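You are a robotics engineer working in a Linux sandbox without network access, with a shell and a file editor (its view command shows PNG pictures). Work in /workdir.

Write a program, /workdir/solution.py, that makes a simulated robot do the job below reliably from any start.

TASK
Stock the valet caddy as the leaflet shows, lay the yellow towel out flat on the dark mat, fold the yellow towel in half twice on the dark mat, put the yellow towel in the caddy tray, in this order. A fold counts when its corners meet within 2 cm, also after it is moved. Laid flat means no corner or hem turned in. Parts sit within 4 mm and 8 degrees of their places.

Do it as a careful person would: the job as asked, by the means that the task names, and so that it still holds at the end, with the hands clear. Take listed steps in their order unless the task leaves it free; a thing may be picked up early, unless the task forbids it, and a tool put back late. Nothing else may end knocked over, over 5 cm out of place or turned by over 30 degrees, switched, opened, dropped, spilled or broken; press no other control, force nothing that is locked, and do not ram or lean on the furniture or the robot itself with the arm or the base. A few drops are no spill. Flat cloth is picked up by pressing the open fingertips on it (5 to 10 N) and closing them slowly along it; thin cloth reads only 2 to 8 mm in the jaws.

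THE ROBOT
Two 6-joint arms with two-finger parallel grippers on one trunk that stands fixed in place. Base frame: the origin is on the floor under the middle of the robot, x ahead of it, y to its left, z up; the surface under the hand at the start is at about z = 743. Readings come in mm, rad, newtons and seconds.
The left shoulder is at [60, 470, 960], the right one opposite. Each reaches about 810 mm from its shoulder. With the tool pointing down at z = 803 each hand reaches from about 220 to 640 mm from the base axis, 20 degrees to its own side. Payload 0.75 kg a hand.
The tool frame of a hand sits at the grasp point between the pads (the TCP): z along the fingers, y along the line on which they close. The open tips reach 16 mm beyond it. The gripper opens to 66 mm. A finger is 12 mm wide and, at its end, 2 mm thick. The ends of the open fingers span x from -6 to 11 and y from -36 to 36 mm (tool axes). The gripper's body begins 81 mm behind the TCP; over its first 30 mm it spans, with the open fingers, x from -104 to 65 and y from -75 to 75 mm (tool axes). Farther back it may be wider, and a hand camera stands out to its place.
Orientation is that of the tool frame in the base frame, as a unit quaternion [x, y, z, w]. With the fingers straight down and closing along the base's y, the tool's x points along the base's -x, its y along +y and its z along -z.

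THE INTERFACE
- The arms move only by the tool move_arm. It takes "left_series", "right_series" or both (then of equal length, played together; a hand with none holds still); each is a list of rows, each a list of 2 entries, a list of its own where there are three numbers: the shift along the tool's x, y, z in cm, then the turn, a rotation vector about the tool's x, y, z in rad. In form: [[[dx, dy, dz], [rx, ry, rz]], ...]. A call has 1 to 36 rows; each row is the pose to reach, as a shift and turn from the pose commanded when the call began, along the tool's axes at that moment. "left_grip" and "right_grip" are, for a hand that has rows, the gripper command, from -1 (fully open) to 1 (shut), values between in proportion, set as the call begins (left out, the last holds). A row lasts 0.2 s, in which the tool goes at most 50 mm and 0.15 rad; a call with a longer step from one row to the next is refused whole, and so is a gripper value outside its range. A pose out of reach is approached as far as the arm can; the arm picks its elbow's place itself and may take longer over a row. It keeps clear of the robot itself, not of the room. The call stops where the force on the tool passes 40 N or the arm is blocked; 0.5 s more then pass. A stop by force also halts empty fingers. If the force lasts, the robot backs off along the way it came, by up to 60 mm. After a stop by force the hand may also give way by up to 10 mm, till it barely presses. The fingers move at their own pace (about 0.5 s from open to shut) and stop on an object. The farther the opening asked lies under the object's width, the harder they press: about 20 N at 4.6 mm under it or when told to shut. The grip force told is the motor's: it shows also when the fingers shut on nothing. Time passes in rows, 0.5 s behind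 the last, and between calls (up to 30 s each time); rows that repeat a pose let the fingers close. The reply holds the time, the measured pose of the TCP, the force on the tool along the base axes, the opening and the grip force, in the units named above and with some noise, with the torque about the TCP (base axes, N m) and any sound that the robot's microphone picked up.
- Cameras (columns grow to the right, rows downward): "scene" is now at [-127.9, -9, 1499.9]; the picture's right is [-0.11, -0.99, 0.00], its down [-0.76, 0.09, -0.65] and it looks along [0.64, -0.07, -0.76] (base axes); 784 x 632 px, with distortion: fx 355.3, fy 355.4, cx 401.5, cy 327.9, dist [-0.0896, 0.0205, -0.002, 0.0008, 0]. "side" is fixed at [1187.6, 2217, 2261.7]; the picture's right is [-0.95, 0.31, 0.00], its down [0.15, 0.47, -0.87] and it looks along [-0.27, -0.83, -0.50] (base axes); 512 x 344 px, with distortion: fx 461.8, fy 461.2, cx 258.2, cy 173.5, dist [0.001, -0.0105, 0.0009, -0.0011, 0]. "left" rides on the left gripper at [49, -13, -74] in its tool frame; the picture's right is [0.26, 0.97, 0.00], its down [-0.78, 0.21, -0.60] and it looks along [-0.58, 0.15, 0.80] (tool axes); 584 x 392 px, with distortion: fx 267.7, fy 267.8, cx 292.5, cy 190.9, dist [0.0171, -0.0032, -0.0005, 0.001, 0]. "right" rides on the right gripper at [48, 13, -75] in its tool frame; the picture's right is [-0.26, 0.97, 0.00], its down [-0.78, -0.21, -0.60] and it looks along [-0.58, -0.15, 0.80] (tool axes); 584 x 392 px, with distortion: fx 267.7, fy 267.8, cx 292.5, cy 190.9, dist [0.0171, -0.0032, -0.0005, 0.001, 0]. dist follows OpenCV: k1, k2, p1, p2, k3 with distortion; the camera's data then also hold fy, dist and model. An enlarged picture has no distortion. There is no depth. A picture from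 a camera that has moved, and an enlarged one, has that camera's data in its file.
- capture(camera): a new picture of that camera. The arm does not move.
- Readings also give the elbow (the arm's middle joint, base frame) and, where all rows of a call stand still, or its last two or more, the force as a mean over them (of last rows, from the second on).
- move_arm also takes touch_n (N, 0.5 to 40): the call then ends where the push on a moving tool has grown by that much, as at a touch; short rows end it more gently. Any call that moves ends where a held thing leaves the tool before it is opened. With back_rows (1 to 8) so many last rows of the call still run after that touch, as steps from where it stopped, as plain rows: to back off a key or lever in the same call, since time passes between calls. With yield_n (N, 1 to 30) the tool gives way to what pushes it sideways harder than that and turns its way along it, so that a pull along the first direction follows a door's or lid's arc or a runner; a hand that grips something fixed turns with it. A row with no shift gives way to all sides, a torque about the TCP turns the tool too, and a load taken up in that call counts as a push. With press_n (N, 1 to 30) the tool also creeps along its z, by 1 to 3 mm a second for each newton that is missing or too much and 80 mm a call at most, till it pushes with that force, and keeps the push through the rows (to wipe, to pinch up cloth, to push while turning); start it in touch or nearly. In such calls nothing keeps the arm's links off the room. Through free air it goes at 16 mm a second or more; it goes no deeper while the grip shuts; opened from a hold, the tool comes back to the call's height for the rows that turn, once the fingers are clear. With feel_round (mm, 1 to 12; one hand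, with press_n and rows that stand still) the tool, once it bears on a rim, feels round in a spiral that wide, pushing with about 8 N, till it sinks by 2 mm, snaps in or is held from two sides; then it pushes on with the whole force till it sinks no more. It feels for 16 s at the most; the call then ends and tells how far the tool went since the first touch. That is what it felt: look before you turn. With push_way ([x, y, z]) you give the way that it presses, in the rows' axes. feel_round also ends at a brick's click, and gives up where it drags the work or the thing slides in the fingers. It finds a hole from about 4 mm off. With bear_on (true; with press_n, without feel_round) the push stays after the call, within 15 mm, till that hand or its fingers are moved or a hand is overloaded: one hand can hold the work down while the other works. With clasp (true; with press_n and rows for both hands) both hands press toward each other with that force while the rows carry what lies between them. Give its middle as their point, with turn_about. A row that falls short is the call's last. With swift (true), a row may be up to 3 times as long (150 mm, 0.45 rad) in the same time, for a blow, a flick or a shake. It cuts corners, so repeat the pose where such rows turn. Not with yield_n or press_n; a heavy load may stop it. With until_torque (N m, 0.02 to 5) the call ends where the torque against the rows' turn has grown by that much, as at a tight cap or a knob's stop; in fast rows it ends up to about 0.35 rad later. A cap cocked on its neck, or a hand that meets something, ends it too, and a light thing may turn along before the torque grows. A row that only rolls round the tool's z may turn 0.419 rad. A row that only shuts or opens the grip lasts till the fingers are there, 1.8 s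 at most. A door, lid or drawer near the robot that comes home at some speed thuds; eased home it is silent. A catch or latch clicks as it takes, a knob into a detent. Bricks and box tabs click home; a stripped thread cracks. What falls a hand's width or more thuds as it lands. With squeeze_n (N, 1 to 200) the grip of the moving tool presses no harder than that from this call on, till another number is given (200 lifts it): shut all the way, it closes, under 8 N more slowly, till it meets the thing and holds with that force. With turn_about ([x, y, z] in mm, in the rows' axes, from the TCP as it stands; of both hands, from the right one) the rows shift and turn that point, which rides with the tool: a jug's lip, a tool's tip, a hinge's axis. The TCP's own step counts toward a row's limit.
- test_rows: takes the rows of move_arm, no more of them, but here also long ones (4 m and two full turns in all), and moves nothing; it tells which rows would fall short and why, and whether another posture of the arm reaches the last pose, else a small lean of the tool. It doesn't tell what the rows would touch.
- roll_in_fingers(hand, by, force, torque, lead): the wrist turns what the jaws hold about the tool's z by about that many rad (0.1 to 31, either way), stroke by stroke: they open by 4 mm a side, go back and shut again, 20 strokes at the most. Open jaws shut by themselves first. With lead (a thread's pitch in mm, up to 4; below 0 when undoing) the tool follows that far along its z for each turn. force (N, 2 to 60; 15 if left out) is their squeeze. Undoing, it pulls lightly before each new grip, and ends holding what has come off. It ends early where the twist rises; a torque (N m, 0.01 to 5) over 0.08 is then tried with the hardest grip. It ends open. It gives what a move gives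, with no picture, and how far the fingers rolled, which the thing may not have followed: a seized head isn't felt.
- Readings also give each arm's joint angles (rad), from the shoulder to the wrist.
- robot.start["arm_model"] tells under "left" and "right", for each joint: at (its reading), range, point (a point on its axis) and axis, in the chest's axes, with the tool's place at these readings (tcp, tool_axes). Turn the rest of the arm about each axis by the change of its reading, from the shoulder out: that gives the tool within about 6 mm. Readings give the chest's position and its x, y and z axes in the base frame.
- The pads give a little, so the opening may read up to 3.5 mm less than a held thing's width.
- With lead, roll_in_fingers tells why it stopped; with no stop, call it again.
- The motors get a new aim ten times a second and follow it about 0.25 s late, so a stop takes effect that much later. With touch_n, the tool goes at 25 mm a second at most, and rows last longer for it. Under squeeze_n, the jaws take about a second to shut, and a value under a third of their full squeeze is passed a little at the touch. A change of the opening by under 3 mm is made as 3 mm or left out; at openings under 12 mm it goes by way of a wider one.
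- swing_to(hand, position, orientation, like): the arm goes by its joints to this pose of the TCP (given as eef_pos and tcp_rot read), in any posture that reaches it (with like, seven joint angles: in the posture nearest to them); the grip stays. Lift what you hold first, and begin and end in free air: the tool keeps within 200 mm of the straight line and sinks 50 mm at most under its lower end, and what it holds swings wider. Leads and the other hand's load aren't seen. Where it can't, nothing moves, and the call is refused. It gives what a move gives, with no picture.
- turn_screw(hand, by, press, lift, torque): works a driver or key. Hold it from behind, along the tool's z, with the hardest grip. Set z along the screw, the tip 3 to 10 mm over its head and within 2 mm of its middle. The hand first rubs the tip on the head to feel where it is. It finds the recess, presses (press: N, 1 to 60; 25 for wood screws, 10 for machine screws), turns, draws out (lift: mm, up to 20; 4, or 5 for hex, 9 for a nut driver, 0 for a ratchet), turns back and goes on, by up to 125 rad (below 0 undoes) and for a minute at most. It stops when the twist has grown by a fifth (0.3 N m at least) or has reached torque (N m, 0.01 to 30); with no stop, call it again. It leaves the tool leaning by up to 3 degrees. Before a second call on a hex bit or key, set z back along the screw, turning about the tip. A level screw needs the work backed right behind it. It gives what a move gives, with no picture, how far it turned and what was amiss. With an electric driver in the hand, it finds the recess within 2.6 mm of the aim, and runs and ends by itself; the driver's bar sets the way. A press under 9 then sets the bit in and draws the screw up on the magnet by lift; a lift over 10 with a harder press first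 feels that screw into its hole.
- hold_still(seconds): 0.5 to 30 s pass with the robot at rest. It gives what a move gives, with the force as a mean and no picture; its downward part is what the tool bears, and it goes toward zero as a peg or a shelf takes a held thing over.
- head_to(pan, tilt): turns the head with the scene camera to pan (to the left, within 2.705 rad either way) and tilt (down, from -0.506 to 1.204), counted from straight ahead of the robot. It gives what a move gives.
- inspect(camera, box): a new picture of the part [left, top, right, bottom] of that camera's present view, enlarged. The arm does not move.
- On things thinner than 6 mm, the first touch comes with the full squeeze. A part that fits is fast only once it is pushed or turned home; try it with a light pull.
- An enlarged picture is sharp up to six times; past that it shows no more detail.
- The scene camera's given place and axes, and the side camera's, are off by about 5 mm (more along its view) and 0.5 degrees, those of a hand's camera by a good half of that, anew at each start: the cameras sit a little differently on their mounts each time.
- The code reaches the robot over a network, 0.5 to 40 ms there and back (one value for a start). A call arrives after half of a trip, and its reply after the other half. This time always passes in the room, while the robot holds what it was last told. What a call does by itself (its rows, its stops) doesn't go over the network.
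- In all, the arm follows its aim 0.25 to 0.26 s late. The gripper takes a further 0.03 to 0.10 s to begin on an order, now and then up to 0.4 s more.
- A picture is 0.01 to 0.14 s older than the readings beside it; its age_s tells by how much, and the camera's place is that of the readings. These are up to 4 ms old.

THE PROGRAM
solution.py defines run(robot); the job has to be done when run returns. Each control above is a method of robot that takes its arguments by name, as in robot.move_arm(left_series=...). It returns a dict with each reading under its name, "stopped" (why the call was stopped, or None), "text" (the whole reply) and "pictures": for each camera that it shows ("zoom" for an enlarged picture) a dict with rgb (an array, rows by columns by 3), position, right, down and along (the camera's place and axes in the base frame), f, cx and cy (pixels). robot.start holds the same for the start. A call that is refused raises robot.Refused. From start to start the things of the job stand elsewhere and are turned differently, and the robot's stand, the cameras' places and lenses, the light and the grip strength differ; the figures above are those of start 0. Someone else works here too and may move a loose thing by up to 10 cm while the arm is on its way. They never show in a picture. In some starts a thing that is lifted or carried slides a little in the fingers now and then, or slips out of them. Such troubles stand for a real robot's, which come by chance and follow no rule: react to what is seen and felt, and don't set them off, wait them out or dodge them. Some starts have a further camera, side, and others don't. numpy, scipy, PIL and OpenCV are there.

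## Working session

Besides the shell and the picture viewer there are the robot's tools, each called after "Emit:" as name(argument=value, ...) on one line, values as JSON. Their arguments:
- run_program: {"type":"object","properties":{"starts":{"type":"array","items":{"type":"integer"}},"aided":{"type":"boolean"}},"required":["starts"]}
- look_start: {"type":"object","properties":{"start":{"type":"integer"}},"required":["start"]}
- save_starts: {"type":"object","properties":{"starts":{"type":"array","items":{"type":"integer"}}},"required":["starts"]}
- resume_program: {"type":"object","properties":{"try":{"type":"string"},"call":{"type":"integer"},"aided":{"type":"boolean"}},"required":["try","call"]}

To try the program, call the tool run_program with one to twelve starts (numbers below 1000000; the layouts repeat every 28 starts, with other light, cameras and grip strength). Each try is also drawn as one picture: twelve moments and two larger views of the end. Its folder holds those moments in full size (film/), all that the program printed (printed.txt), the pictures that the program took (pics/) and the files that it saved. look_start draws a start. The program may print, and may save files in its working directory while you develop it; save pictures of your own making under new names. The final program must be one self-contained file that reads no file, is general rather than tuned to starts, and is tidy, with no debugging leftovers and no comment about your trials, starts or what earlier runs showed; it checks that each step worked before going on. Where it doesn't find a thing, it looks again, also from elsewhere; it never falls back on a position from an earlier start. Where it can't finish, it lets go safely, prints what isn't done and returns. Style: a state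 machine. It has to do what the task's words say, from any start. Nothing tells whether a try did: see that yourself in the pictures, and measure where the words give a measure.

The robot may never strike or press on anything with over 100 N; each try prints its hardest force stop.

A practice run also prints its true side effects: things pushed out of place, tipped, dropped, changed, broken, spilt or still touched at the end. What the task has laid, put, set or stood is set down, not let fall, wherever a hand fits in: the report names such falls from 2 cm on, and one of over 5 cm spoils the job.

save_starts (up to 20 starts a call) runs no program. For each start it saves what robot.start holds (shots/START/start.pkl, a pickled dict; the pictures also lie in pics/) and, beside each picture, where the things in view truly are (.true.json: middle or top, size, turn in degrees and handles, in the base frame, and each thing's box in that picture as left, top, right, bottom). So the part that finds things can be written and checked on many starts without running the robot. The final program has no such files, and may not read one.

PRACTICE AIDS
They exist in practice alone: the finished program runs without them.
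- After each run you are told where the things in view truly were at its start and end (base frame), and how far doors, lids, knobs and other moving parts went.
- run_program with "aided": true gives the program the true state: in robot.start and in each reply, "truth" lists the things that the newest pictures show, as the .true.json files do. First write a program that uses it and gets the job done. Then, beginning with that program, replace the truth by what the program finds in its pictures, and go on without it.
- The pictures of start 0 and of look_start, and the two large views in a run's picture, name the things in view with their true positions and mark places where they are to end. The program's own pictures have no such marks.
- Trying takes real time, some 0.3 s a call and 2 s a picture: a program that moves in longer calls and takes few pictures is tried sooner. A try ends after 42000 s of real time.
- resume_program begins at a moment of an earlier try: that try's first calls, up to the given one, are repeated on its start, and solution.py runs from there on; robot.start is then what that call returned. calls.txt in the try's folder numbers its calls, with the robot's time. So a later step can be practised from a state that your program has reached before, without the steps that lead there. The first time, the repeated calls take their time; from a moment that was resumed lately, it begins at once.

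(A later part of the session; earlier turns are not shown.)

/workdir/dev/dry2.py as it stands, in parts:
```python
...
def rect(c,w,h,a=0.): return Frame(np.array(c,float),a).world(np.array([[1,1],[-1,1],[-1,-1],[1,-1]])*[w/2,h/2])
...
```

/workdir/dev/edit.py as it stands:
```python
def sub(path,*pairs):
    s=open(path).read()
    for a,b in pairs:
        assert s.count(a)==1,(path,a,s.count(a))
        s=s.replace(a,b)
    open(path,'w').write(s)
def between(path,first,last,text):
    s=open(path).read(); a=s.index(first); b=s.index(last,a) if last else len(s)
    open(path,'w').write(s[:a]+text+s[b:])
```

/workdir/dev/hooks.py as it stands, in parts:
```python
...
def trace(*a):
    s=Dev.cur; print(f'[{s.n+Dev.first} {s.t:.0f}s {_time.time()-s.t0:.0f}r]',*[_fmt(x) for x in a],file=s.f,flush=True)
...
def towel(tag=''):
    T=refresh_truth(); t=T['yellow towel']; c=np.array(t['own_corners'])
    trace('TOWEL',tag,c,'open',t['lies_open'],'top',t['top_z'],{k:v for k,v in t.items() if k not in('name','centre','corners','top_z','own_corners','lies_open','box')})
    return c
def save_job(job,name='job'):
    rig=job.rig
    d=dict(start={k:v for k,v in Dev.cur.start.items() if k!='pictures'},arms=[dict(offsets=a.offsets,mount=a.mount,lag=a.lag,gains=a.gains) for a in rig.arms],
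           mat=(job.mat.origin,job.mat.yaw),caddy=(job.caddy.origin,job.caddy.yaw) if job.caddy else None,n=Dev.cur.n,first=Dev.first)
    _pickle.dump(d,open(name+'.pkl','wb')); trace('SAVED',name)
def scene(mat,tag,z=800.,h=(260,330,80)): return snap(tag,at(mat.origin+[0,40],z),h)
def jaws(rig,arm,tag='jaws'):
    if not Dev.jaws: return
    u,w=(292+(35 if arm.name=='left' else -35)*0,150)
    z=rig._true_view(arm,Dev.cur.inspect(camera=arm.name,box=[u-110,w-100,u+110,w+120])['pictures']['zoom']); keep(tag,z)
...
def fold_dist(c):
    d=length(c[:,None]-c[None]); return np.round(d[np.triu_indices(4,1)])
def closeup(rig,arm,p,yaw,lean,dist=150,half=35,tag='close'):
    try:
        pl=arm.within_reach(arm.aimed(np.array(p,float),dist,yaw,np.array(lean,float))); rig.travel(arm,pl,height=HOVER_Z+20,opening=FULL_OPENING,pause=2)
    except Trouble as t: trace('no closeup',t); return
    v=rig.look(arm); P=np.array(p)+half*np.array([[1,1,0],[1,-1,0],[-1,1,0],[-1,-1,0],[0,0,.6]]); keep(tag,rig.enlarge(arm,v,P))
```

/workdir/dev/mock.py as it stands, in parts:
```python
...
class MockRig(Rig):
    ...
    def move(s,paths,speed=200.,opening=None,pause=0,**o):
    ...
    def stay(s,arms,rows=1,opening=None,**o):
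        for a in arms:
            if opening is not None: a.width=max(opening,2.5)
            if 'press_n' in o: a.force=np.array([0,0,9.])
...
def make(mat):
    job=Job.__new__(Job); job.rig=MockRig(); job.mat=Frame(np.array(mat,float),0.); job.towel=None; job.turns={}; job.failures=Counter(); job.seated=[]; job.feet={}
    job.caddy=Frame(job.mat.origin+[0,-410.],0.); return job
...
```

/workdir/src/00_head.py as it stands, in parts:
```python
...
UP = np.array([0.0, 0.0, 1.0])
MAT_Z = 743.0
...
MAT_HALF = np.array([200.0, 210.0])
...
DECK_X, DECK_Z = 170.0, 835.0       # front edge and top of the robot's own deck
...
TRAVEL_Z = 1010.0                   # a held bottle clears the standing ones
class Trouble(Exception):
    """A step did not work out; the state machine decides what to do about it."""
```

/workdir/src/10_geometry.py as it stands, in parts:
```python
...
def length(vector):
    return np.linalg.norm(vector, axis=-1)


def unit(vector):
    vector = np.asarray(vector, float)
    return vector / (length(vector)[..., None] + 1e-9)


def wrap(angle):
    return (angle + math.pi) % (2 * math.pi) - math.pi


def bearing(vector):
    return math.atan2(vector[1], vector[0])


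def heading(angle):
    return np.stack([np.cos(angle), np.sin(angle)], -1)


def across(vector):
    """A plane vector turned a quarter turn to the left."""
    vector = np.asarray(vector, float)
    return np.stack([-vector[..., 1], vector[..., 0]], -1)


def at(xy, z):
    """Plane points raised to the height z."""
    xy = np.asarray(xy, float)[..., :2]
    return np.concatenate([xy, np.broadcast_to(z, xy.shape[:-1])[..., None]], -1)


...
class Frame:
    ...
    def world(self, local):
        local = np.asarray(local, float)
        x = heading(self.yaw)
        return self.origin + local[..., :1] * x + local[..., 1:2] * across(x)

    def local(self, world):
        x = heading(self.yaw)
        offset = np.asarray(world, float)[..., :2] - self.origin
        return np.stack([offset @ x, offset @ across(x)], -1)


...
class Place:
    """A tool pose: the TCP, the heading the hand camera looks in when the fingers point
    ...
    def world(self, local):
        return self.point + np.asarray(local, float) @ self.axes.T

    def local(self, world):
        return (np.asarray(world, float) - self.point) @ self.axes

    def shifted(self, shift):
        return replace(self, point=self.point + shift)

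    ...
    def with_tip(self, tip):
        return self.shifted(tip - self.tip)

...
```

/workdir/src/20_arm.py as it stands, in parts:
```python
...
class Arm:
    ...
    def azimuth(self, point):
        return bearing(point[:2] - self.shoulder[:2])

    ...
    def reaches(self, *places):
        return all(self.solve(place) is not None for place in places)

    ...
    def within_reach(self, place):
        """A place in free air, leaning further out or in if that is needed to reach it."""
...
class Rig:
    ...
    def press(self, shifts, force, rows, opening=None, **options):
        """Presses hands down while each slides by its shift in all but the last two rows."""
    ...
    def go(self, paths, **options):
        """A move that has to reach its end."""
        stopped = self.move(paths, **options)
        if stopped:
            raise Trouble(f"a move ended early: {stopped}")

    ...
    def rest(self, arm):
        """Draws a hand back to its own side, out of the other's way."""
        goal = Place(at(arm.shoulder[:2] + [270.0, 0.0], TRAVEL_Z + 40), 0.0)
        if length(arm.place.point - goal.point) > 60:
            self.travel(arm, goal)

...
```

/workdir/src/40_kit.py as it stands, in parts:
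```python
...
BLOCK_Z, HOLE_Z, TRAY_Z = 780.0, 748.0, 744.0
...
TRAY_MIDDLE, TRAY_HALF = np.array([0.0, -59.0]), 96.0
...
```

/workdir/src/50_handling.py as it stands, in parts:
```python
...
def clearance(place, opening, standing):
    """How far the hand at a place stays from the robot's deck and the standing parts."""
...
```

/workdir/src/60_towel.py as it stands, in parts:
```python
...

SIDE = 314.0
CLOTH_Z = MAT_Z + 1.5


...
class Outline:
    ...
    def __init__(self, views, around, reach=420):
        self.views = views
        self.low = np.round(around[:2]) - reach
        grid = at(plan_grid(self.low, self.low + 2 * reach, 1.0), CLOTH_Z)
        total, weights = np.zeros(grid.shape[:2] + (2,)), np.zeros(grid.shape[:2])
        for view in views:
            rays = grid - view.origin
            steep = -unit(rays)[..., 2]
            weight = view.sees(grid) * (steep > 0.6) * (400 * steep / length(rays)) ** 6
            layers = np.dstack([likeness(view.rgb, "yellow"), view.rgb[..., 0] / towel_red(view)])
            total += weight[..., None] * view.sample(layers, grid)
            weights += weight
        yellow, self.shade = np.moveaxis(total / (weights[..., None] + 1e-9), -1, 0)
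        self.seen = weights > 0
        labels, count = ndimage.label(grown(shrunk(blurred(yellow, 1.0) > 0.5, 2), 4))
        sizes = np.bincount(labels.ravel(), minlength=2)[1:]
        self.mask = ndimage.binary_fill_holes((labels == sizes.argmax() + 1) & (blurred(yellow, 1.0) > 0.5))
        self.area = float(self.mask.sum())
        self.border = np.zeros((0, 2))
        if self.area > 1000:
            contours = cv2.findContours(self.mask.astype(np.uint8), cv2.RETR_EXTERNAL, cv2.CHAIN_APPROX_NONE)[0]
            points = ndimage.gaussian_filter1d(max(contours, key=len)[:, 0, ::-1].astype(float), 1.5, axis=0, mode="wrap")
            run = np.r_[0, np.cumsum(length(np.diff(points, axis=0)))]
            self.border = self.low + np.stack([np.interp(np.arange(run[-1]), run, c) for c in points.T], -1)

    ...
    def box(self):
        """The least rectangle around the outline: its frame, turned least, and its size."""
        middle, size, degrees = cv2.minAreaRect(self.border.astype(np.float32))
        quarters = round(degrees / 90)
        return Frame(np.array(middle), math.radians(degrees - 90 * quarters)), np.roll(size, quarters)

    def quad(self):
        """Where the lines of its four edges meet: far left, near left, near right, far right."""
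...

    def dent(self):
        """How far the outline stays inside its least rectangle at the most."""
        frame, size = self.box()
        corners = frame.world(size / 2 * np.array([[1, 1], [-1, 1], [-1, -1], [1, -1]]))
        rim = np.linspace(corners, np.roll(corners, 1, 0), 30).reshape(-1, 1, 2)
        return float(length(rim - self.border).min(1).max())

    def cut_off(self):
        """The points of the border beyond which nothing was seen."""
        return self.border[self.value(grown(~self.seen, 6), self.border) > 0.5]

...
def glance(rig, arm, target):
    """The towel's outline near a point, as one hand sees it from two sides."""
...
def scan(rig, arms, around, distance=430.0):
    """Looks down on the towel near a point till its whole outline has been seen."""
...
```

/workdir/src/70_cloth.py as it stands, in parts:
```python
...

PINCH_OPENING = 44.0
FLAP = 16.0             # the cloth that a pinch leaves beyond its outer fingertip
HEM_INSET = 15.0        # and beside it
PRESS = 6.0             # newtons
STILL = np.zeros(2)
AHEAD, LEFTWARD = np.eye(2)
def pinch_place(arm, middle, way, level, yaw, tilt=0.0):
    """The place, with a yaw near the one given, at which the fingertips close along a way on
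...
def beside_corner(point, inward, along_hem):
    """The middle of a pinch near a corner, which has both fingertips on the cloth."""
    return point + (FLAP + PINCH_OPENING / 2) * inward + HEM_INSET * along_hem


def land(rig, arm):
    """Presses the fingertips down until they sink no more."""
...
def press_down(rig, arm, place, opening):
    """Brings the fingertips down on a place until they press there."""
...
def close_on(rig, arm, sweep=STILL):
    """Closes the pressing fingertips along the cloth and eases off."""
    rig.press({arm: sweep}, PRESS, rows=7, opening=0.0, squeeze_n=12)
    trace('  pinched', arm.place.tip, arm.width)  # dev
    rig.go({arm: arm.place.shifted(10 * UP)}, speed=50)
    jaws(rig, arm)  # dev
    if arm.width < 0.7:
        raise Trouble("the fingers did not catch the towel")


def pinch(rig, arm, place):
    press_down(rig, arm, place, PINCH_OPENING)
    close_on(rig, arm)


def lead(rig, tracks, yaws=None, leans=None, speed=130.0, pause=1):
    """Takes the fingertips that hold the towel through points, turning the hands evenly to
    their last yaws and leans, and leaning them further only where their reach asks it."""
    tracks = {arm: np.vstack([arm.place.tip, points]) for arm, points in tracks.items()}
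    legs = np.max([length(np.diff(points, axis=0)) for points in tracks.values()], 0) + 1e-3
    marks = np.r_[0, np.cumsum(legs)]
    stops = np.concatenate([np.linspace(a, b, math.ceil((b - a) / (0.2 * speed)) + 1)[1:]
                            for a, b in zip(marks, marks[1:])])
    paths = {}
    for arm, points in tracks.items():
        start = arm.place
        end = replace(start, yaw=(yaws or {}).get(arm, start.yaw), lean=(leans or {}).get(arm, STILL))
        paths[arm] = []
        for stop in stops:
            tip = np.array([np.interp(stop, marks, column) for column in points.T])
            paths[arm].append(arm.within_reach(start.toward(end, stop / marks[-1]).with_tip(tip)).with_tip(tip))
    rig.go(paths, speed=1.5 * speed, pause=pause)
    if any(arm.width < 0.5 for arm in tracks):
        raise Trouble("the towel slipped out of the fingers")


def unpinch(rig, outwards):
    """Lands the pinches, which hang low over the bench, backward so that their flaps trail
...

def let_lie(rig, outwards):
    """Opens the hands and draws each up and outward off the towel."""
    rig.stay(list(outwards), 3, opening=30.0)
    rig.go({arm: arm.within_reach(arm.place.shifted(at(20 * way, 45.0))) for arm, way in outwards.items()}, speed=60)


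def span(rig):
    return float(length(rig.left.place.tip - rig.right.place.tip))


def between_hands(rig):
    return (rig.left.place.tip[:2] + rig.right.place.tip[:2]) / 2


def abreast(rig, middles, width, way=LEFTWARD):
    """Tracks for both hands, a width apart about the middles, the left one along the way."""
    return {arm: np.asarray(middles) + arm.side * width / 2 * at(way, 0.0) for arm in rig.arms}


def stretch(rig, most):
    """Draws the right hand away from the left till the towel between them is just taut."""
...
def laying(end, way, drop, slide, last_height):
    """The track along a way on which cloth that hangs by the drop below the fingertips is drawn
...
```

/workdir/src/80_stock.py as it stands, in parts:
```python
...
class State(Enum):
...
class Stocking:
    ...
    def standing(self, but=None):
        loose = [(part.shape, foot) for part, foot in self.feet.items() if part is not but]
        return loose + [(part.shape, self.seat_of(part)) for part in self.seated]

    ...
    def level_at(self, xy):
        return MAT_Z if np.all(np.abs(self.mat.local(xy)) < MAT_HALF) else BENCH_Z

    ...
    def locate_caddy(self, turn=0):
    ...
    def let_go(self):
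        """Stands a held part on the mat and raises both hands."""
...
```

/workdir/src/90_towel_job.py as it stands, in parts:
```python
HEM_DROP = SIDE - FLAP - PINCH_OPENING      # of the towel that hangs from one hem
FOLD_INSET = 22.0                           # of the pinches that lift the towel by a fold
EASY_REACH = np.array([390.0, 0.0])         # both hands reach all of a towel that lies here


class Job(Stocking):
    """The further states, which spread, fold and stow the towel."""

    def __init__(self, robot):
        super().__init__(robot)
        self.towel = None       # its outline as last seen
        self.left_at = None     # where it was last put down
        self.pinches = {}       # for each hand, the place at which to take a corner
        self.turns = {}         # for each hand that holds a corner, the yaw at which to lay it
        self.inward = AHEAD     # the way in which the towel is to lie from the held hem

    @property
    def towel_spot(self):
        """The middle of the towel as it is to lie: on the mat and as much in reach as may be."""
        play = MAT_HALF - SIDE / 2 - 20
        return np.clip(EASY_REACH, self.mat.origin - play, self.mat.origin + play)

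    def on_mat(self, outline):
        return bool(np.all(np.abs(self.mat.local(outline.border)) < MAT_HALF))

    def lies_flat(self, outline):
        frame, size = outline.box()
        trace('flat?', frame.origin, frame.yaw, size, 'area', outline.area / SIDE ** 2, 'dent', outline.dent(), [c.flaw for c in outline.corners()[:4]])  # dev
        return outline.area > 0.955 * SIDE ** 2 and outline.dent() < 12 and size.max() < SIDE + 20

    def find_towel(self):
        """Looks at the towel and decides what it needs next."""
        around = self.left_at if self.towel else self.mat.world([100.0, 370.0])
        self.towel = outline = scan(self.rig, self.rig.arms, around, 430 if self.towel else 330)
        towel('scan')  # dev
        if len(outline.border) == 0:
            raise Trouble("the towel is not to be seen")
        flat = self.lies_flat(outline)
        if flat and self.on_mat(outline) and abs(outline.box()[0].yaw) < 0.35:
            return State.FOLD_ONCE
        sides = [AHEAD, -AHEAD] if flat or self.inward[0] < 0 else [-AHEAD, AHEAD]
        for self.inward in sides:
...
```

View /workdir/view/a.png

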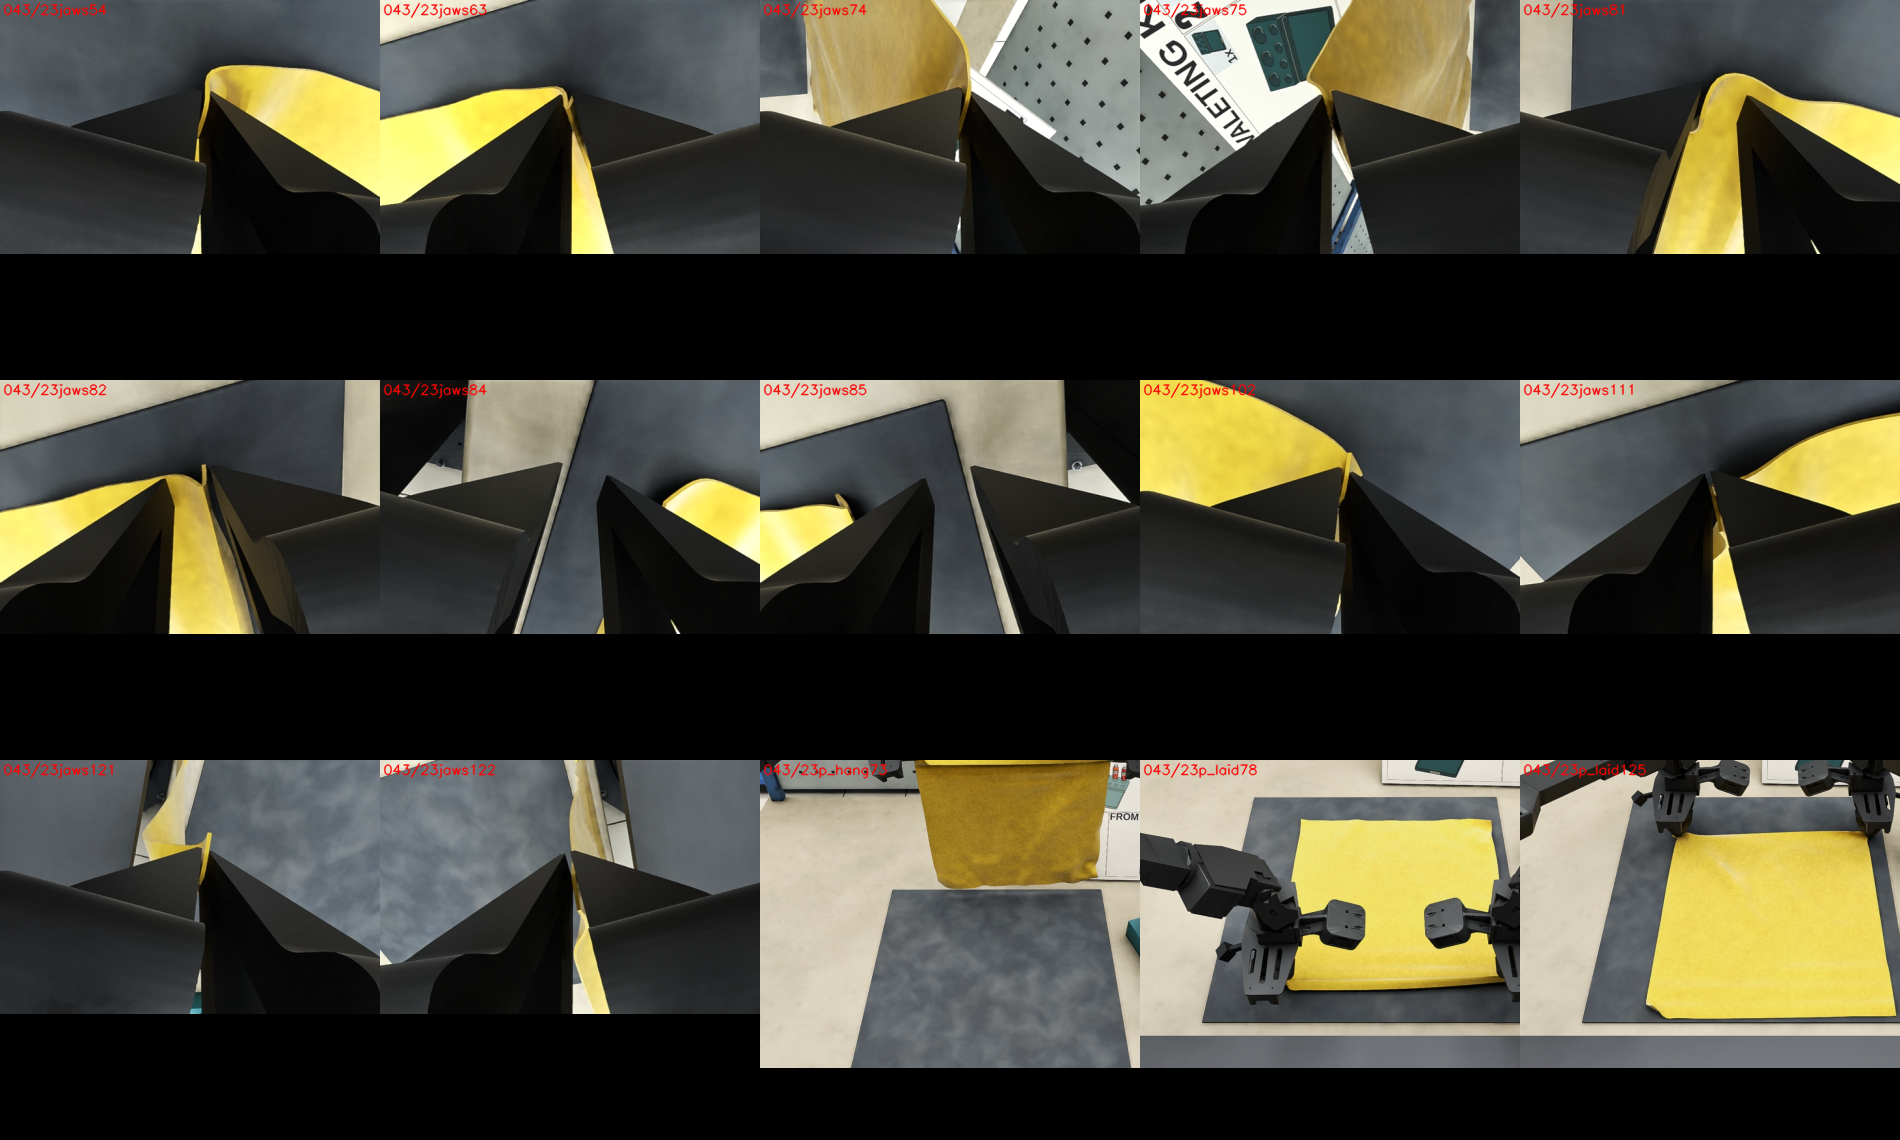

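```bash
cd /workdir/dev && cp -r ../src /tmp/src_040 && python3 - <<'EOF'
from edit import *
between('../src/60_towel.py','    def dent(self):','    def cut_off(self):','''    def sides(self):
        """The lengths of its left, near, right and far edge."""
        corners = self.quad()
        return length(np.roll(corners, -1, 0) - corners)

    def raggedness(self):
        """How far the outline and the lines of its four edges part at the most."""
        corners = self.quad()
        gaps = length(np.linspace(corners, np.roll(corners, 1, 0), 100).reshape(-1, 1, 2) - self.border)
        return float(max(gaps.min(0).max(), gaps.min(1).max()))

    def measures(self, sides, under, over, ragged):
        """Whether it is four-sided, with its sides so little under and over some lengths."""
        try:
            excess = self.sides() - sides
        except Trouble:
            return False
        trace('measures', self.quad().mean(0), self.box()[0].yaw, excess, 'rag', self.raggedness(), 'area', self.area / SIDE ** 2)  # dev
        return excess.min() > -under and excess.max() < over and self.raggedness() < ragged

''')
sub('../src/60_towel.py',("if self.area > 1000:","if self.area > 4000:"),("SIDE = 314.0\n","SIDE = 314.0\nFRINGE = 3.0        # the towel's outline shows this far beyond its hems\n"))
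between('../src/70_cloth.py','PINCH_OPENING = 44.0','PRESS = 6.0','''PINCH_OPENING = 44.0
FLAP = 16.0             # the cloth that a pinch leaves beyond its outer fingertip
HEM_GRASP = 27.0        # so much of a hem stands up between the fingers that have scooped it
HEM_INSET = 28.0        # and so far from its corner
''')
sub('../src/70_cloth.py',
("squeeze_n=12)","squeeze_n=16)"),
('''def lead(rig,''','''def beside_hem(corner, inward, along):
    """The middle of a scoop near a corner: one fingertip is on the cloth, the other beside it."""
    return corner + (FRINGE + HEM_GRASP - PINCH_OPENING / 2) * inward + HEM_INSET * along


def scoop(rig, arm, place, inward):
    """Holds the cloth down with one fingertip while the other sweeps its edge up against it."""
    press_down(rig, arm, place, PINCH_OPENING)
    close_on(rig, arm, PINCH_OPENING / 2 * inward)


def lead(rig,'''),
("return point + (FLAP + PINCH_OPENING / 2) * inward + HEM_INSET * along_hem","return point + (FLAP + PINCH_OPENING / 2) * inward + HEM_INSET * along_hem"),
('''def let_lie(''','''def brush_off(rig, outwards):
    """Lets go of hems just above the bench and strokes each flat along its way."""
    def low(arm, shift):
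        tip = at(arm.place.tip[:2] + shift, CLOTH_Z + 4)
        return arm.within_reach(arm.place.with_tip(tip)).with_tip(tip)

    rig.move({arm: low(arm, STILL) for arm in outwards}, speed=30, pause=2)
    trace('  brush from', *[arm.place.tip for arm in outwards])  # dev
    rig.stay(list(outwards), 3, opening=14.0)
    rig.move({arm: low(arm, 55 * unit(way)) for arm, way in outwards.items()}, speed=45, pause=1)
    trace('  brush to', *[arm.place.tip for arm in outwards])  # dev
    rig.go({arm: arm.within_reach(arm.place.shifted(50 * UP)) for arm in outwards}, speed=70)


def let_lie('''))
open('../src/90_towel_job.py','w').write('''FOLD_INSET = 22.0                           # of the pinches that lift the towel by a fold
EASY_REACH = np.array([400.0, 0.0])         # both hands reach all of a towel that lies here


class Job(Stocking):
    """The further states, which spread, fold and stow the towel."""

    def __init__(self, robot):
        super().__init__(robot)
        self.towel = None       # its outline as last seen
        self.left_at = None     # where it was last put down
        self.scoops = {}        # for each hand, the place and way in which to take a hem
        self.turns = {}         # for each hand that holds a hem, the yaw at which to lay it
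        self.inward = AHEAD     # the way in which the towel is to lie from the held hem
        self.looped = False  # dev

    @property
    def towel_spot(self):
        """The middle of the towel as it is to lie: on the mat and as much in reach as may be."""
        play = MAT_HALF - SIDE / 2 - 20
        return np.clip(EASY_REACH, self.mat.origin - play, self.mat.origin + play)

    def on_mat(self, outline):
        return bool(np.all(np.abs(self.mat.local(outline.border)) < MAT_HALF))

    def seek_towel(self):
        spots = [self.left_at] * (self.left_at is not None) + list(self.mat.world([[100, 370], [0, 0], [0, -400]]))
        for spot in spots:
            self.towel = scan(self.rig, self.rig.arms, spot, 430 if self.towel else 330)
            if len(self.towel.border):
                self.left_at = self.towel.middle
                return self.towel
        raise Trouble("the towel is not to be seen")

    def find_towel(self):
        """Looks at the towel and decides what it needs next."""
        outline = self.seek_towel()
        towel('scan')  # dev
        flat = outline.measures(SIDE + 2 * FRINGE, 12, 12, 11)
        if self.visits[State.SPREAD] >= 3 and outline.measures(SIDE + 2 * FRINGE, 25, 25, 25): flat = True  # dev
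        if flat and self.on_mat(outline) and abs(outline.box()[0].yaw) < 0.35:
            return State.FOLD_ONCE
        for self.inward in (-self.inward, self.inward):
            if self.plan_scoops():
                return State.TAKE_CORNERS
        return State.DRAW_OUT

    def hem_scoop(self, arm, corner, inward, along, turn, laid_yaw):
        """The place at which to take a hem near a corner, so that the hand has about the laid
        yaw once it has made a turn."""
        middle = beside_corner(corner, inward, along) if self.looped else beside_hem(corner, inward, along)
        return pinch_place(arm, middle, inward, self.level_at(middle) + 1.5, laid_yaw - turn)

    def take(self, arm, place, inward):  # dev
        pinch(self.rig, arm, place) if self.looped else scoop(self.rig, arm, place, inward)  # dev

    def plan_scoops(self):
        """Looks for two neighbouring corners from which the towel lies about inward."""
        self.looped = False  # dev
        corners = [corner for corner in self.towel.corners() if corner.flaw < 2.5]
        for pair in itertools.permutations(corners, 2):
            hem = pair[0].point - pair[1].point
            if not (SIDE - 40 < length(hem) < SIDE + 20 and unit(hem)[1] > 0.7):
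                continue
            self.scoops = {}
            for arm, corner in zip(self.rig.arms, pair):
                along, inward = sorted(corner.ways, key=lambda way: arm.side * way @ hem)
                turn = wrap(bearing(self.inward) - bearing(inward))
                place = self.hem_scoop(arm, corner.point, inward, along, turn, -arm.side * math.pi / 2)
                if place and abs(turn) < 1.0:
                    self.scoops[arm], self.turns[arm] = (place, inward), place.yaw + turn
            if len(self.scoops) == 2:
                return True
        return False

    def take_corners(self):
        for arm in self.rig.arms:
            scoop(self.rig, arm, *self.scoops[arm])
        return State.SPREAD

    def draw_out(self):
        """Hangs the towel from its best corner and draws it out along the bench."""
        rig, (left, right) = self.rig, self.rig.arms
        self.looped = VARIANT(self) % 2 == 0  # dev
        trace('VARIANT', VARIANT(self) % 4)  # dev
        for corner in self.towel.corners():
            along, inward = sorted(corner.ways, key=lambda way: way @ across(corner.inward))
            turn = wrap(-math.pi / 4 - bearing(inward))
            place = self.hem_scoop(left, corner.point, inward, along, turn, -0.7 * math.pi)
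            if place:
                break
        else:
            return self.fetch()
        trace('corner', corner.point, corner.flaw, corner.parts, corner.runs, place.yaw, turn)  # dev
        rig.rest(right)
        self.take(left, place, inward)
        drop = math.sqrt(2) * SIDE - 40
        start = np.array([max(self.mat.origin[0] - 120, 325), max(self.mat.origin[1] - 170, -160)])
        yaw = min(place.yaw + turn + 2 * math.pi * np.arange(-1, 2), key=lambda yaw: abs(yaw + 0.7))
        lead(rig, {left: [at(place.tip[:2] + 50 * corner.inward, MAT_Z + drop + 25)]}, speed=160)
        lead(rig, {left: [at(start, MAT_Z + drop + 25)]}, {left: yaw}, pause=4)
        lead(rig, {left: [[start[0], y, MAT_Z + z] for y, z in ((start[1] + 100, drop - 40), (290, 50), (350, 25))]})
        towel('kite')  # dev
        return State.DOUBLE

    def fetch(self):
        """Brings a towel that the left hand does not reach to the middle."""
        arm, middle = self.rig.right, self.towel.middle
        self.rig.rest(self.rig.left)
        way = across(heading(arm.azimuth(middle)))
        pinch(self.rig, arm, pinch_place(arm, middle, way, CLOTH_Z + 15, arm.azimuth(middle)))
        self.lay_down()
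        return State.FIND_TOWEL

    def double(self):
        """Takes the towel's trailing corner with the other hand and lays the towel down
        doubled, so that a corner next to the first one stands out on top."""
        rig, (left, right) = self.rig, self.rig.arms
        held = left.place.tip[:2]
        outline = glance(rig, right, held - 1.15 * SIDE * LEFTWARD)
        tip = outline.border[length(outline.border - held).argmax()]
        near = outline.border[length(outline.border - tip) < 80]
        inward = unit(unit(near - tip).sum(0))
        middle = tip + 56 * inward - 13 * across(inward) if self.looped else tip + 16 * inward
        trace('tip', tip, length(tip - held), inward, [(c.point, c.flaw, c.runs) for c in outline.corners()[:1]])  # dev
        self.take(right, pinch_place(right, middle, inward, self.level_at(middle) + 1.5, 0.0), inward)
        drop, width = 0.72 * SIDE, span(rig) - 2
        track = laying(np.array([DECK_X + drop + 125, self.towel_spot[1] + 30]), AHEAD, drop, 70.0, 24.0)
        lifted = at(between_hands(rig) - 50 * LEFTWARD, track[0, 2])
        lead(rig, abreast(rig, [lifted, track[0] + [45, 10, 0]], width), {right: 0.0})
        width = stretch(rig, 355.0 if self.looped else 380.0)
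        lead(rig, abreast(rig, track[:1], width), pause=3)
        towel('hang1')  # dev
        lead(rig, abreast(rig, track[1:], width), speed=110)
        (unpinch if self.looped else brush_off)(rig, {right: -LEFTWARD})
        towel('triangle')  # dev
        return State.TAKE_SECOND

    def take_second(self):
        """Takes the corner next to the one that the left hand holds."""
        rig, (left, right) = self.rig, self.rig.arms
        held = left.place.tip[:2]
        outline = glance(rig, right, held - [0.65 * SIDE, 0.65 * SIDE])
        corners = [corner for corner in outline.corners() if 0.72 < length(corner.point - held) / SIDE < 1.06]
        trace('second', [(c.point, c.flaw, c.runs, length(c.point - held)) for c in corners[:2]])  # dev
        if not corners:
            raise Trouble("no second corner of the towel stands out")
        corner = corners[0]
        along, inward = sorted(corner.ways, key=lambda way: -way @ (held - corner.point))
        turn = -bearing(inward)
        place = self.hem_scoop(right, corner.point, inward, along, turn, math.pi / 2)
        self.take(right, place, inward)
        self.turns = {left: left.place.yaw + math.pi / 4, right: place.yaw + turn}
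        self.inward = AHEAD
        return State.SPREAD

    def spread(self):
        """Lifts the towel by a hem and lays it out flat."""
        rig, middle, drop = self.rig, self.towel_spot, SIDE - HEM_GRASP
        track = laying(middle - (SIDE / 2 - HEM_GRASP) * self.inward, -self.inward, drop, 55.0, 10.0)
        if self.looped:  # dev
            if middle[0] > 440: middle = EASY_REACH  # dev
            track = laying(middle - (SIDE / 2 - 54) * self.inward, -self.inward, SIDE - 60, 60.0, 22.0)  # dev
        track[:, 0] = track[:, 0].clip(DECK_X + 30, self.mat.origin[0] + MAT_HALF[0] + 5)
        top, width = track[0, 2], min(span(rig), SIDE - 2 * HEM_INSET - 20)
        way = unit((rig.left.place.tip - rig.right.place.tip)[:2])
        lead(rig, abreast(rig, [at(between_hands(rig) + 60 * self.inward, top)], width, way))
        lead(rig, abreast(rig, [at(middle, top)], width), self.turns)
        width = stretch(rig, SIDE - HEM_INSET)
        lead(rig, abreast(rig, track[:1], width), pause=4)
        towel('hang2')  # dev
        lead(rig, abreast(rig, track[1:], width), speed=110)
        towel('laid2'); trace('span', span(rig), width)  # dev
        if self.looped:  # dev
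            unpinch(rig, {arm: -self.inward + 0.33 * arm.side * LEFTWARD for arm in rig.arms})  # dev
        else:  # dev
            brush_off(rig, {arm: -self.inward + 0.8 * arm.side * LEFTWARD for arm in rig.arms})
        self.left_at = middle
        return State.FIND_TOWEL

    def fold_once(self):
        """Lifts the towel by the middles of its side hems, so that it hangs doubled, turns it a
        quarter and lays it down with the fold to the right."""
        rig, (left, right) = self.rig, self.rig.arms
        corners = self.towel.quad()
        trace('quad', corners)  # dev
        for arm, (far, near) in ((left, corners[[0, 1]]), (right, corners[[3, 2]])):
            hem = unit(far - near)
            middle = (far + near) / 2 + FOLD_BIAS * hem - arm.side * FOLD_INSET * across(hem)
            pinch(rig, arm, pinch_place(arm, middle, hem, CLOTH_Z, -math.pi / 2))
        self.left_at = spot = np.array([self.towel_spot[0], max(self.mat.origin[1] - 110, -100)])
        track = laying(spot - 65 * LEFTWARD, -LEFTWARD, SIDE / 2 - PINCH_OPENING / 2 + 5, 70.0, 7.0)
        lead(rig, abreast(rig, [at(between_hands(rig), track[0, 2])], span(rig) - 2), speed=100)
        width = stretch(rig, SIDE - FOLD_INSET)
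        middles = np.linspace(at(between_hands(rig), track[0, 2]), track[0], 7)[1:]
        ways = heading(np.linspace(math.pi / 2, math.pi, 7)[1:])
        yaws = {arm: arm.place.yaw + math.pi / 2 for arm in rig.arms}
        lead(rig, abreast(rig, middles, width, ways), yaws, {left: 0.35 * AHEAD}, pause=4)
        towel('hangf1'); trace(span(rig), width)  # dev
        lead(rig, abreast(rig, track[1:], width, -AHEAD), leans={arm: 0.45 * LEFTWARD for arm in rig.arms}, speed=90)
        trace(span(rig), width)  # dev
        let_lie(rig, {arm: -LEFTWARD for arm in rig.arms})
        strip = self.seek_towel()
        trace('FOLD1', fold_dist(towel('fold1')))  # dev
        if not strip.measures(np.tile([SIDE, SIDE / 2], 2) + 2 * FRINGE, 25, 25, 25):
            raise Trouble("the first fold is not even")
        return State.FOLD_AGAIN

    def fold_again(self):
        """Lifts the doubled towel by the middles of its long edges and lays it down again."""
        rig, (left, right) = self.rig, self.rig.arms
        corners = self.towel.quad()
        way = unit(corners[0] - corners[1] + corners[3] - corners[2])
        hems, fold, outward = corners[:2].mean(0), corners[2:].mean(0), across(way)
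        rig.rest(right)  # dev
        closeup(rig, left, at(hems, CLOTH_Z), -1.57, [0, -0.25], 150, 45, 'edge')  # dev
        press_down(rig, right, pinch_place(right, fold + 16 * outward, way, CLOTH_Z + 2, math.pi / 2, 0.7), PINCH_OPENING)
        place = pinch_place(left, hems - 12 * outward, outward, CLOTH_Z, 0.0)  # dev
        if VARIANT(self) // 2 % 2 and place:  # dev
            scoop(rig, left, place, -outward)  # dev
        else:  # dev
            press_down(rig, left, pinch_place(left, hems - 26 * outward, way, CLOTH_Z + 2, -math.pi / 2, 0.3), PINCH_OPENING)  # dev
            rig.press({left: -12 * outward}, PRESS, rows=6); jaws(rig, left)  # dev
            rig.go({left: left.place.shifted(14 * UP)}, speed=50)  # dev
            place = pinch_place(left, hems - 10 * outward, way, CLOTH_Z, -math.pi / 2, 0.3)  # dev
            for h in (12, 3): rig.move({left: left.place.with_tip(place.tip + h * UP)}, speed=40, pause=2)  # dev
            land(rig, left); jaws(rig, left); towel('peeled'); close_on(rig, left)  # dev
        close_on(rig, right)
        leans = {arm: arm.place.lean for arm in rig.arms}
        self.left_at = spot = np.array([max(self.mat.origin[0] - 80, 400), between_hands(rig)[1]])
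        track = laying(spot + 65 * AHEAD, AHEAD, SIDE / 2 - PINCH_OPENING / 2 + 5, 70.0, 9.0)
        width = span(rig)
        lead(rig, abreast(rig, [at(between_hands(rig), track[0, 2]), track[0]], width), leans=leans, speed=90, pause=3)
        towel('hangf2'); scene(self.mat, 'p_hangf2', 830., (200, 200, 100))  # dev
        lead(rig, abreast(rig, track[1:], width), leans={arm: lean - 0.3 * AHEAD for arm, lean in leans.items()}, speed=80)
        let_lie(rig, {arm: unit(AHEAD + arm.side * LEFTWARD) for arm in rig.arms})
        packet = self.seek_towel()
        trace('FOLD2', fold_dist(towel('fold2')))  # dev
        rig.rest(right); closeup(rig, left, at(self.towel.quad()[1], CLOTH_Z), -0.8, [0, 0], 150, 45, 'stack')  # dev
        if not packet.measures(SIDE / 2 + 2 * FRINGE, 35, 35, 35):
            raise Trouble("the second fold is not even")
        return State.STOW

    def stow(self):
        """Takes the folded towel by its fold and draws it over the tray's wall into the tray."""
        rig, arm = self.rig, self.rig.right
        rig.rest(rig.left)
        self.locate_caddy()
        corners = self.towel.quad()
        inward = unit(corners[1] - corners[0] + corners[2] - corners[3])
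        place = pinch_place(arm, corners[[0, 3]].mean(0) + 14 * inward, inward, CLOTH_Z + 3, math.pi / 2)
        if place is None:
            raise Trouble("the folded towel is out of reach")
        options = []
        for sign in (1, -1):
            way = sign * heading(self.caddy.yaw)
            end = self.caddy.world(TRAY_MIDDLE) + 50 * way
            for laps in (-1, 0, 1):
                yaw = place.yaw + wrap(bearing(-way) - bearing(inward)) + 2 * math.pi * laps
                last = Place(at(end, TRAY_Z + 30), yaw)
                if arm.reaches(last) and clearance(last, 30.0, self.standing()) > 0:
                    options.append((abs(yaw - arm.azimuth(end)), yaw, way, end))
        if not options:
            raise Trouble("the tray is out of reach")
        _, yaw, way, end = min(options, key=lambda option: option[0])
        scoop(rig, arm, place, inward)
        drop = SIDE / 2 - 30
        track = laying(end, way, drop, 60.0, 14.0)
        track[:3, 2] += [30, 32, 20]
        lead(rig, {arm: [at(place.tip[:2] + 60 * inward, track[0, 2])]}, speed=90)
        towel('hang3'); scene(self.mat, 'p_hang3', 830., (150, 200, 100))  # dev
        lead(rig, {arm: [at(arm.place.tip, TRAVEL_Z + 20), at(track[0], TRAVEL_Z + 20)]}, {arm: yaw})
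        lead(rig, {arm: track[:1]}, pause=3)
        lead(rig, {arm: track[1:]}, speed=70)
        let_lie(rig, {arm: 0.3 * way})
        self.left_at = self.caddy.world(TRAY_MIDDLE)
        self.towel = scan(rig, [arm], self.left_at, 330)
        c = towel('tray'); trace('TRAY', self.caddy.local(c) - TRAY_MIDDLE, fold_dist(c)); self.towel.measures(SIDE / 2 + 2 * FRINGE, 35, 35, 35)  # dev
        rig.rest(arm)
        return State.DONE

    def lay_down(self):
        """Puts down the towel, however it hangs from the hands, where both reach it."""
        rig = self.rig
        holders = [arm for arm in rig.arms if 0.5 < arm.width < 12 and not arm.load]
        if not holders:
            return
        for arm in rig.arms:
            if arm not in holders:
                rig.rest(arm)
        width = min(span(rig), SIDE - 2 * HEM_INSET) * (len(holders) - 1)
        track = np.array([at(EASY_REACH + [100, 0], TRAVEL_Z + 60), at(EASY_REACH - [90, 0], MAT_Z + 15)])
        self.left_at = EASY_REACH
        lead(rig, {arm: [at(arm.place.tip, track[0, 2]), *abreast(rig, track, width)[arm]] for arm in holders})
        let_lie(rig, {arm: -AHEAD for arm in holders})


FOLD_BIAS = 0.0
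def VARIANT(job): return int(abs(job.caddy.origin[0]) / 7)  # dev


def run_job(job, state):
    job.visits = visits = Counter()
    while state is not State.DONE:
        try:
            trace('==', state.name)  # dev
            if job.caddy: save_job(job)  # dev
            visits[state] += 1  # dev
            if visits[State.FIND_TOWEL] > 5 or visits[State.FOLD_ONCE] > 1: return  # dev
            state = getattr(job, state.name.lower())()
        except Trouble as trouble:
            trace('TROUBLE', trouble)  # dev
            print(state.name, str(trouble)[:60])
            job.failures[state] += 1
            if sum(job.failures.values()) > 5 or state.value >= State.FOLD_ONCE.value:
                return
            if state.value >= State.FIND_TOWEL.value:
                job.lay_down()
                state = State.FIND_TOWEL
                continue
            job.let_go()
            if state in (State.HAND_OVER, State.SEAT_PART, State.CHECK_STOCK):
                state = State.FIND_CADDY
''')
EOF
cat dry2.py | cut -c1-260; cat mock.py | head -60 | cut -c1-200
```

```text
"""kinematic dry run of the towel states on all mats"""
from mock import *
import lib,traceback
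g=vars(lib); g.update(towel=lambda *a:np.zeros((4,3)),jaws=lambda *a,**k:None,snap=lambda *a,**k:None,closeup=lambda *a,**k:None,fold_dist=lambda c:0,trace=lambda *a:print(*a) if '-v' in sys.argv else None)
MockRig.press=lambda s,shifts,force,rows,opening=None,**o:s.stay(list(shifts),rows,opening,press_n=force)
def rect(c,w,h,a=0.): return Frame(np.array(c,float),a).world(np.array([[1,1],[-1,1],[-1,-1],[1,-1]])*[w/2,h/2])
for m in MATS:
  for var in (0,1):
    g['VARIANT']=lambda j:var
    job=make(m); job.left_at=None; job.pinches={}; job.inward=AHEAD; rig=job.rig; L,R=rig.arms; job.locate_caddy=lambda:None
    job.caddy=Frame(job.mat.origin+[0,-410.],1.0+var*2); job.standing=lambda:[]
    st=State.FIND_TOWEL; c=job.mat.world([110,370]); rig.polys=[c+np.array([[-160,0],[-60,-100],[80,-70],[80,70],[-60,100]])]; seq=[]; n=0
    try:
        while st is not State.DONE:
            if st is State.DOUBLE: h=L.place.tip[:2]; rig.polys=[h+np.array([[0,0],[-90,-310],[0,-400],[90,-310]])]; rig.taut=315
            if st is State.TAKE_SECOND: h=L.place.tip[:2]; rig.polys=[h+np.array([[0,0],[-215,-215],[0,-430]])]
            if st is State.SPREAD:
                rig.taut=284; n+=1; mid=job.towel_spot if job.inward[0]>0 else EASY_REACH; rig.polys=[rect(mid,SIDE-(30 if n==1 and var else 0),SIDE)]
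            if st is State.FOLD_ONCE:
                rig.taut=270; x=job.towel_spot[0]; ys=max(m[1]-110,-110); ol=g['let_lie']
                def ll(r,o): r.polys=[rect([x,ys],SIDE,160)]; ol(r,o); g['let_lie']=ol
                g['let_lie']=ll
            if st is State.FOLD_AGAIN:
                def ll(r,o): r.polys=[rect([max(m[0]-80,400),ys],160,160)]; ol(r,o); g['let_lie']=ol
                g['let_lie']=ll
            if st is State.STOW:
                def ll(r,o): r.polys=[rect(job.caddy.world(TRAY_MIDDLE),160,160)]; ol(r,o); g['let_lie']=ol
                g['let_lie']=ll
            seq.append(st.name[:9]); st=getattr(job,st.name.lower())()
            if len(seq)>16: break
        print(m,var,'ok',len(seq),round(rig.maxlean,2))
    except Exception as e:
        tb=traceback.extract_tb(sys.exc_info()[2]); print(m,var,seq[-1],repr(e)[:90],[(f.name,f.lineno) for f in tb[1:3]])
        if 'ol' in globals(): g['let_lie']=ol
"""kinematic dry run: reach and exceptions only"""
from lib import *
import lib
S0=start(0) if callable(start) else None
class MockRig(Rig):
    def __init__(s):
        super().__init__(FakeRobot(S0)); s.polys=[]; s.log=[]; s.maxlean=0; s.moves=0; s.taut=1e9
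        for a in s.arms: a.width=66.
        s.pic={a:S0['pictures'][a.name] for a in s.arms}; s.eyes={a:a.eye(View(s.pic[a])) for a in s.arms}
    def move(s,paths,speed=200.,opening=None,pause=0,**o):
        paths={a:p if isinstance(p,list) else [p] for a,p in paths.items()}
        s._keep_apart(s._steps(paths,speed))
        for a,steps in s._steps(paths,speed).items():
            pl=[a.solve(q,slack=0.1) for q in steps]
            if any(j is None for j in pl): raise Trouble(f'way out of {a.name} reach {[np.round(q.point) for q,j in zip(steps,pl) if j is None][0]}')
            a.joints=pl[-1]; a.told_point,a.told_axes,_=a.forward(a.joints)
            if opening is not None: a.width=max(opening,2.5)
            s.maxlean=max(s.maxlean,*[length(q.lean) for q in steps])
        s.moves+=1; pull=max(0,span(s)-s.taut)*0.6; w=unit(s.right.place.tip-s.left.place.tip); s.left.force=pull*w; s.right.force=-pull*w
    def stay(s,arms,rows=1,opening=None,**o):
        for a in arms:
            if opening is not None: a.width=max(opening,2.5)
            if 'press_n' in o: a.force=np.array([0,0,9.])
    def wait(s,t): pass
    def allows(s,a,p): return True
    def look(s,a):
        v=View(s.pic[a]); v.origin,v.axes=a.camera(a.joints,s.eyes[a],a.offsets,a.mount); v.rgb=np.full_like(v.rgb,70)
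        for P in s.polys:
            P=np.array(P,float); Q=np.vstack([np.linspace(p,q,20) for p,q in zip(P,np.roll(P,-1,0))])
            cv2.fillPoly(v.rgb,[(v.project(at(Q,CLOTH_Z)).clip(-3000,3000)*8).astype(np.int32)],(220,190,40),cv2.LINE_AA,3)
        return v.behind([a.place.world(o) for o in a.finger_outlines()])
for n in ('towel','scene','save_job','report'): setattr(lib,n,lambda *a,**k:None)
def make(mat):
    job=Job.__new__(Job); job.rig=MockRig(); job.mat=Frame(np.array(mat,float),0.); job.towel=None; job.turns={}; job.failures=Counter(); job.seated=[]; job.feet={}
    job.caddy=Frame(job.mat.origin+[0,-410.],0.); return job
MATS=[(385,-10),(385,40),(435,-110),(435,40),(485,-110),(485,-160)]
if '-h' in sys.argv:
    _ka=Rig._keep_apart
    def ka(s,ways):
        try: _ka(s,ways)
        except Trouble:
            now={a:a.place for a in s.arms}
            for ps in list(zip(*ways.values()))[::2]:
                P={**now,**dict(zip(ways,ps))}; print([(np.round(p.tip),round(p.yaw,2),np.round(p.lean,2)) for p in P.values()],round(hands_apart(*P.values())))
            sys.exit()
    Rig._keep_apart=ka
```

```bash
cd /workdir/dev && python3 - <<'EOF'
from edit import *
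sub('dry2.py',("for var in (0,1):","for var in (0,1,2,3):"),("job.pinches={};","job.scoops={}; job.visits=Counter(); job.looped=False;"),
("rig.taut=284; n+=1; mid=job.towel_spot if job.inward[0]>0 else EASY_REACH; rig.polys=[rect(mid,SIDE-(30 if n==1 and var else 0),SIDE)]",
 "rig.taut=258; n+=1; mid=EASY_REACH if job.looped and job.towel_spot[0]>440 else job.towel_spot; rig.polys=[rect(mid,320-(30 if n<=var else 0),320)]"),
("max(m[1]-110,-110)","max(m[1]-110,-100)"),("1.0+var*2","1.0+var*1.3"),("if len(seq)>16","if len(seq)>22"),
("jaws=lambda","scene=lambda *a,**k:None,jaws=lambda"))
EOF
python3 dry2.py | cut -c1-200
```

```text
(385, -10) 0 ok 9 1.15
(385, -10) 1 ok 12 1.15
(385, -10) 2 ok 15 1.15
(385, -10) 3 ok 18 1.15
(385, 40) 0 ok 9 1.05
(385, 40) 1 ok 12 1.05
(385, 40) 2 ok 15 1.05
(385, 40) 3 ok 18 1.05
(435, -110) 0 ok 9 1.15
(435, -110) 1 ok 12 1.15
(435, -110) 2 ok 15 1.15
(435, -110) 3 ok 18 1.15
(435, 40) 0 ok 9 1.05
(435, 40) 1 ok 12 1.05
(435, 40) 2 ok 15 1.05
(435, 40) 3 ok 18 1.05
(485, -110) 0 ok 12 1.25
(485, -110) 1 ok 12 1.25
(485, -110) 2 ok 15 1.25
(485, -110) 3 ok 18 1.25
(485, -160) 0 SPREAD Trouble('the left hand does not reach [626.  47. 760.]') [('spread', 177), ('brush_off', 129)]
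(485, -160) 1 SPREAD Trouble('the left hand does not reach [ 674.    5. 1081.]') [('spread', 170), ('lead', 96)]
(485, -160) 2 SPREAD Trouble('the left hand does not reach [626.  47. 760.]') [('spread', 177), ('brush_off', 129)]
(485, -160) 3 SPREAD Trouble('the left hand does not reach [ 674.    5. 1081.]') [('spread', 170), ('lead', 96)]
```

```bash
cd /workdir/dev && python3 - <<'EOF'
from mock import *
job=make((485,-160)); L=job.rig.left
print(length(np.diff(L.home_points[[1,2,4]],axis=0)),length(L.home_tcp-L.home_points[4]),L.shoulder)
for p in ([626,47,760],[600,20,760],[674,5,1081],[640,5,1081]):
  for yaw in (-1.57,-1.2,-0.8):
    way=unit(np.array(p[:2])-L.shoulder[:2]); print(p,yaw,round(length(np.array(p[:2])-L.shoulder[:2])),[round(a,1) for a in np.arange(0,1.5,.1) if L.reaches(Place(np.array(p,float),yaw,way*a))])
EOF
```

```text
[305.85 300.01] 199.81746670398957 [ 60.  470.  960.2]
[626, 47, 760] -1.57 707 [np.float64(0.8)]
[626, 47, 760] -1.2 707 [np.float64(0.8)]
[626, 47, 760] -0.8 707 [np.float64(0.8)]
[600, 20, 760] -1.57 703 [np.float64(0.7), np.float64(0.8)]
[600, 20, 760] -1.2 703 [np.float64(0.7), np.float64(0.8)]
[600, 20, 760] -0.8 703 [np.float64(0.7), np.float64(0.8)]
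[674, 5, 1081] -1.57 770 [np.float64(1.4)]
[674, 5, 1081] -1.2 770 [np.float64(1.4)]
[674, 5, 1081] -0.8 770 [np.float64(1.4)]
[640, 5, 1081] -1.57 743 [np.float64(1.2), np.float64(1.3)]
[640, 5, 1081] -1.2 743 [np.float64(1.2), np.float64(1.3)]
[640, 5, 1081] -0.8 743 [np.float64(1.2), np.float64(1.3)]
```

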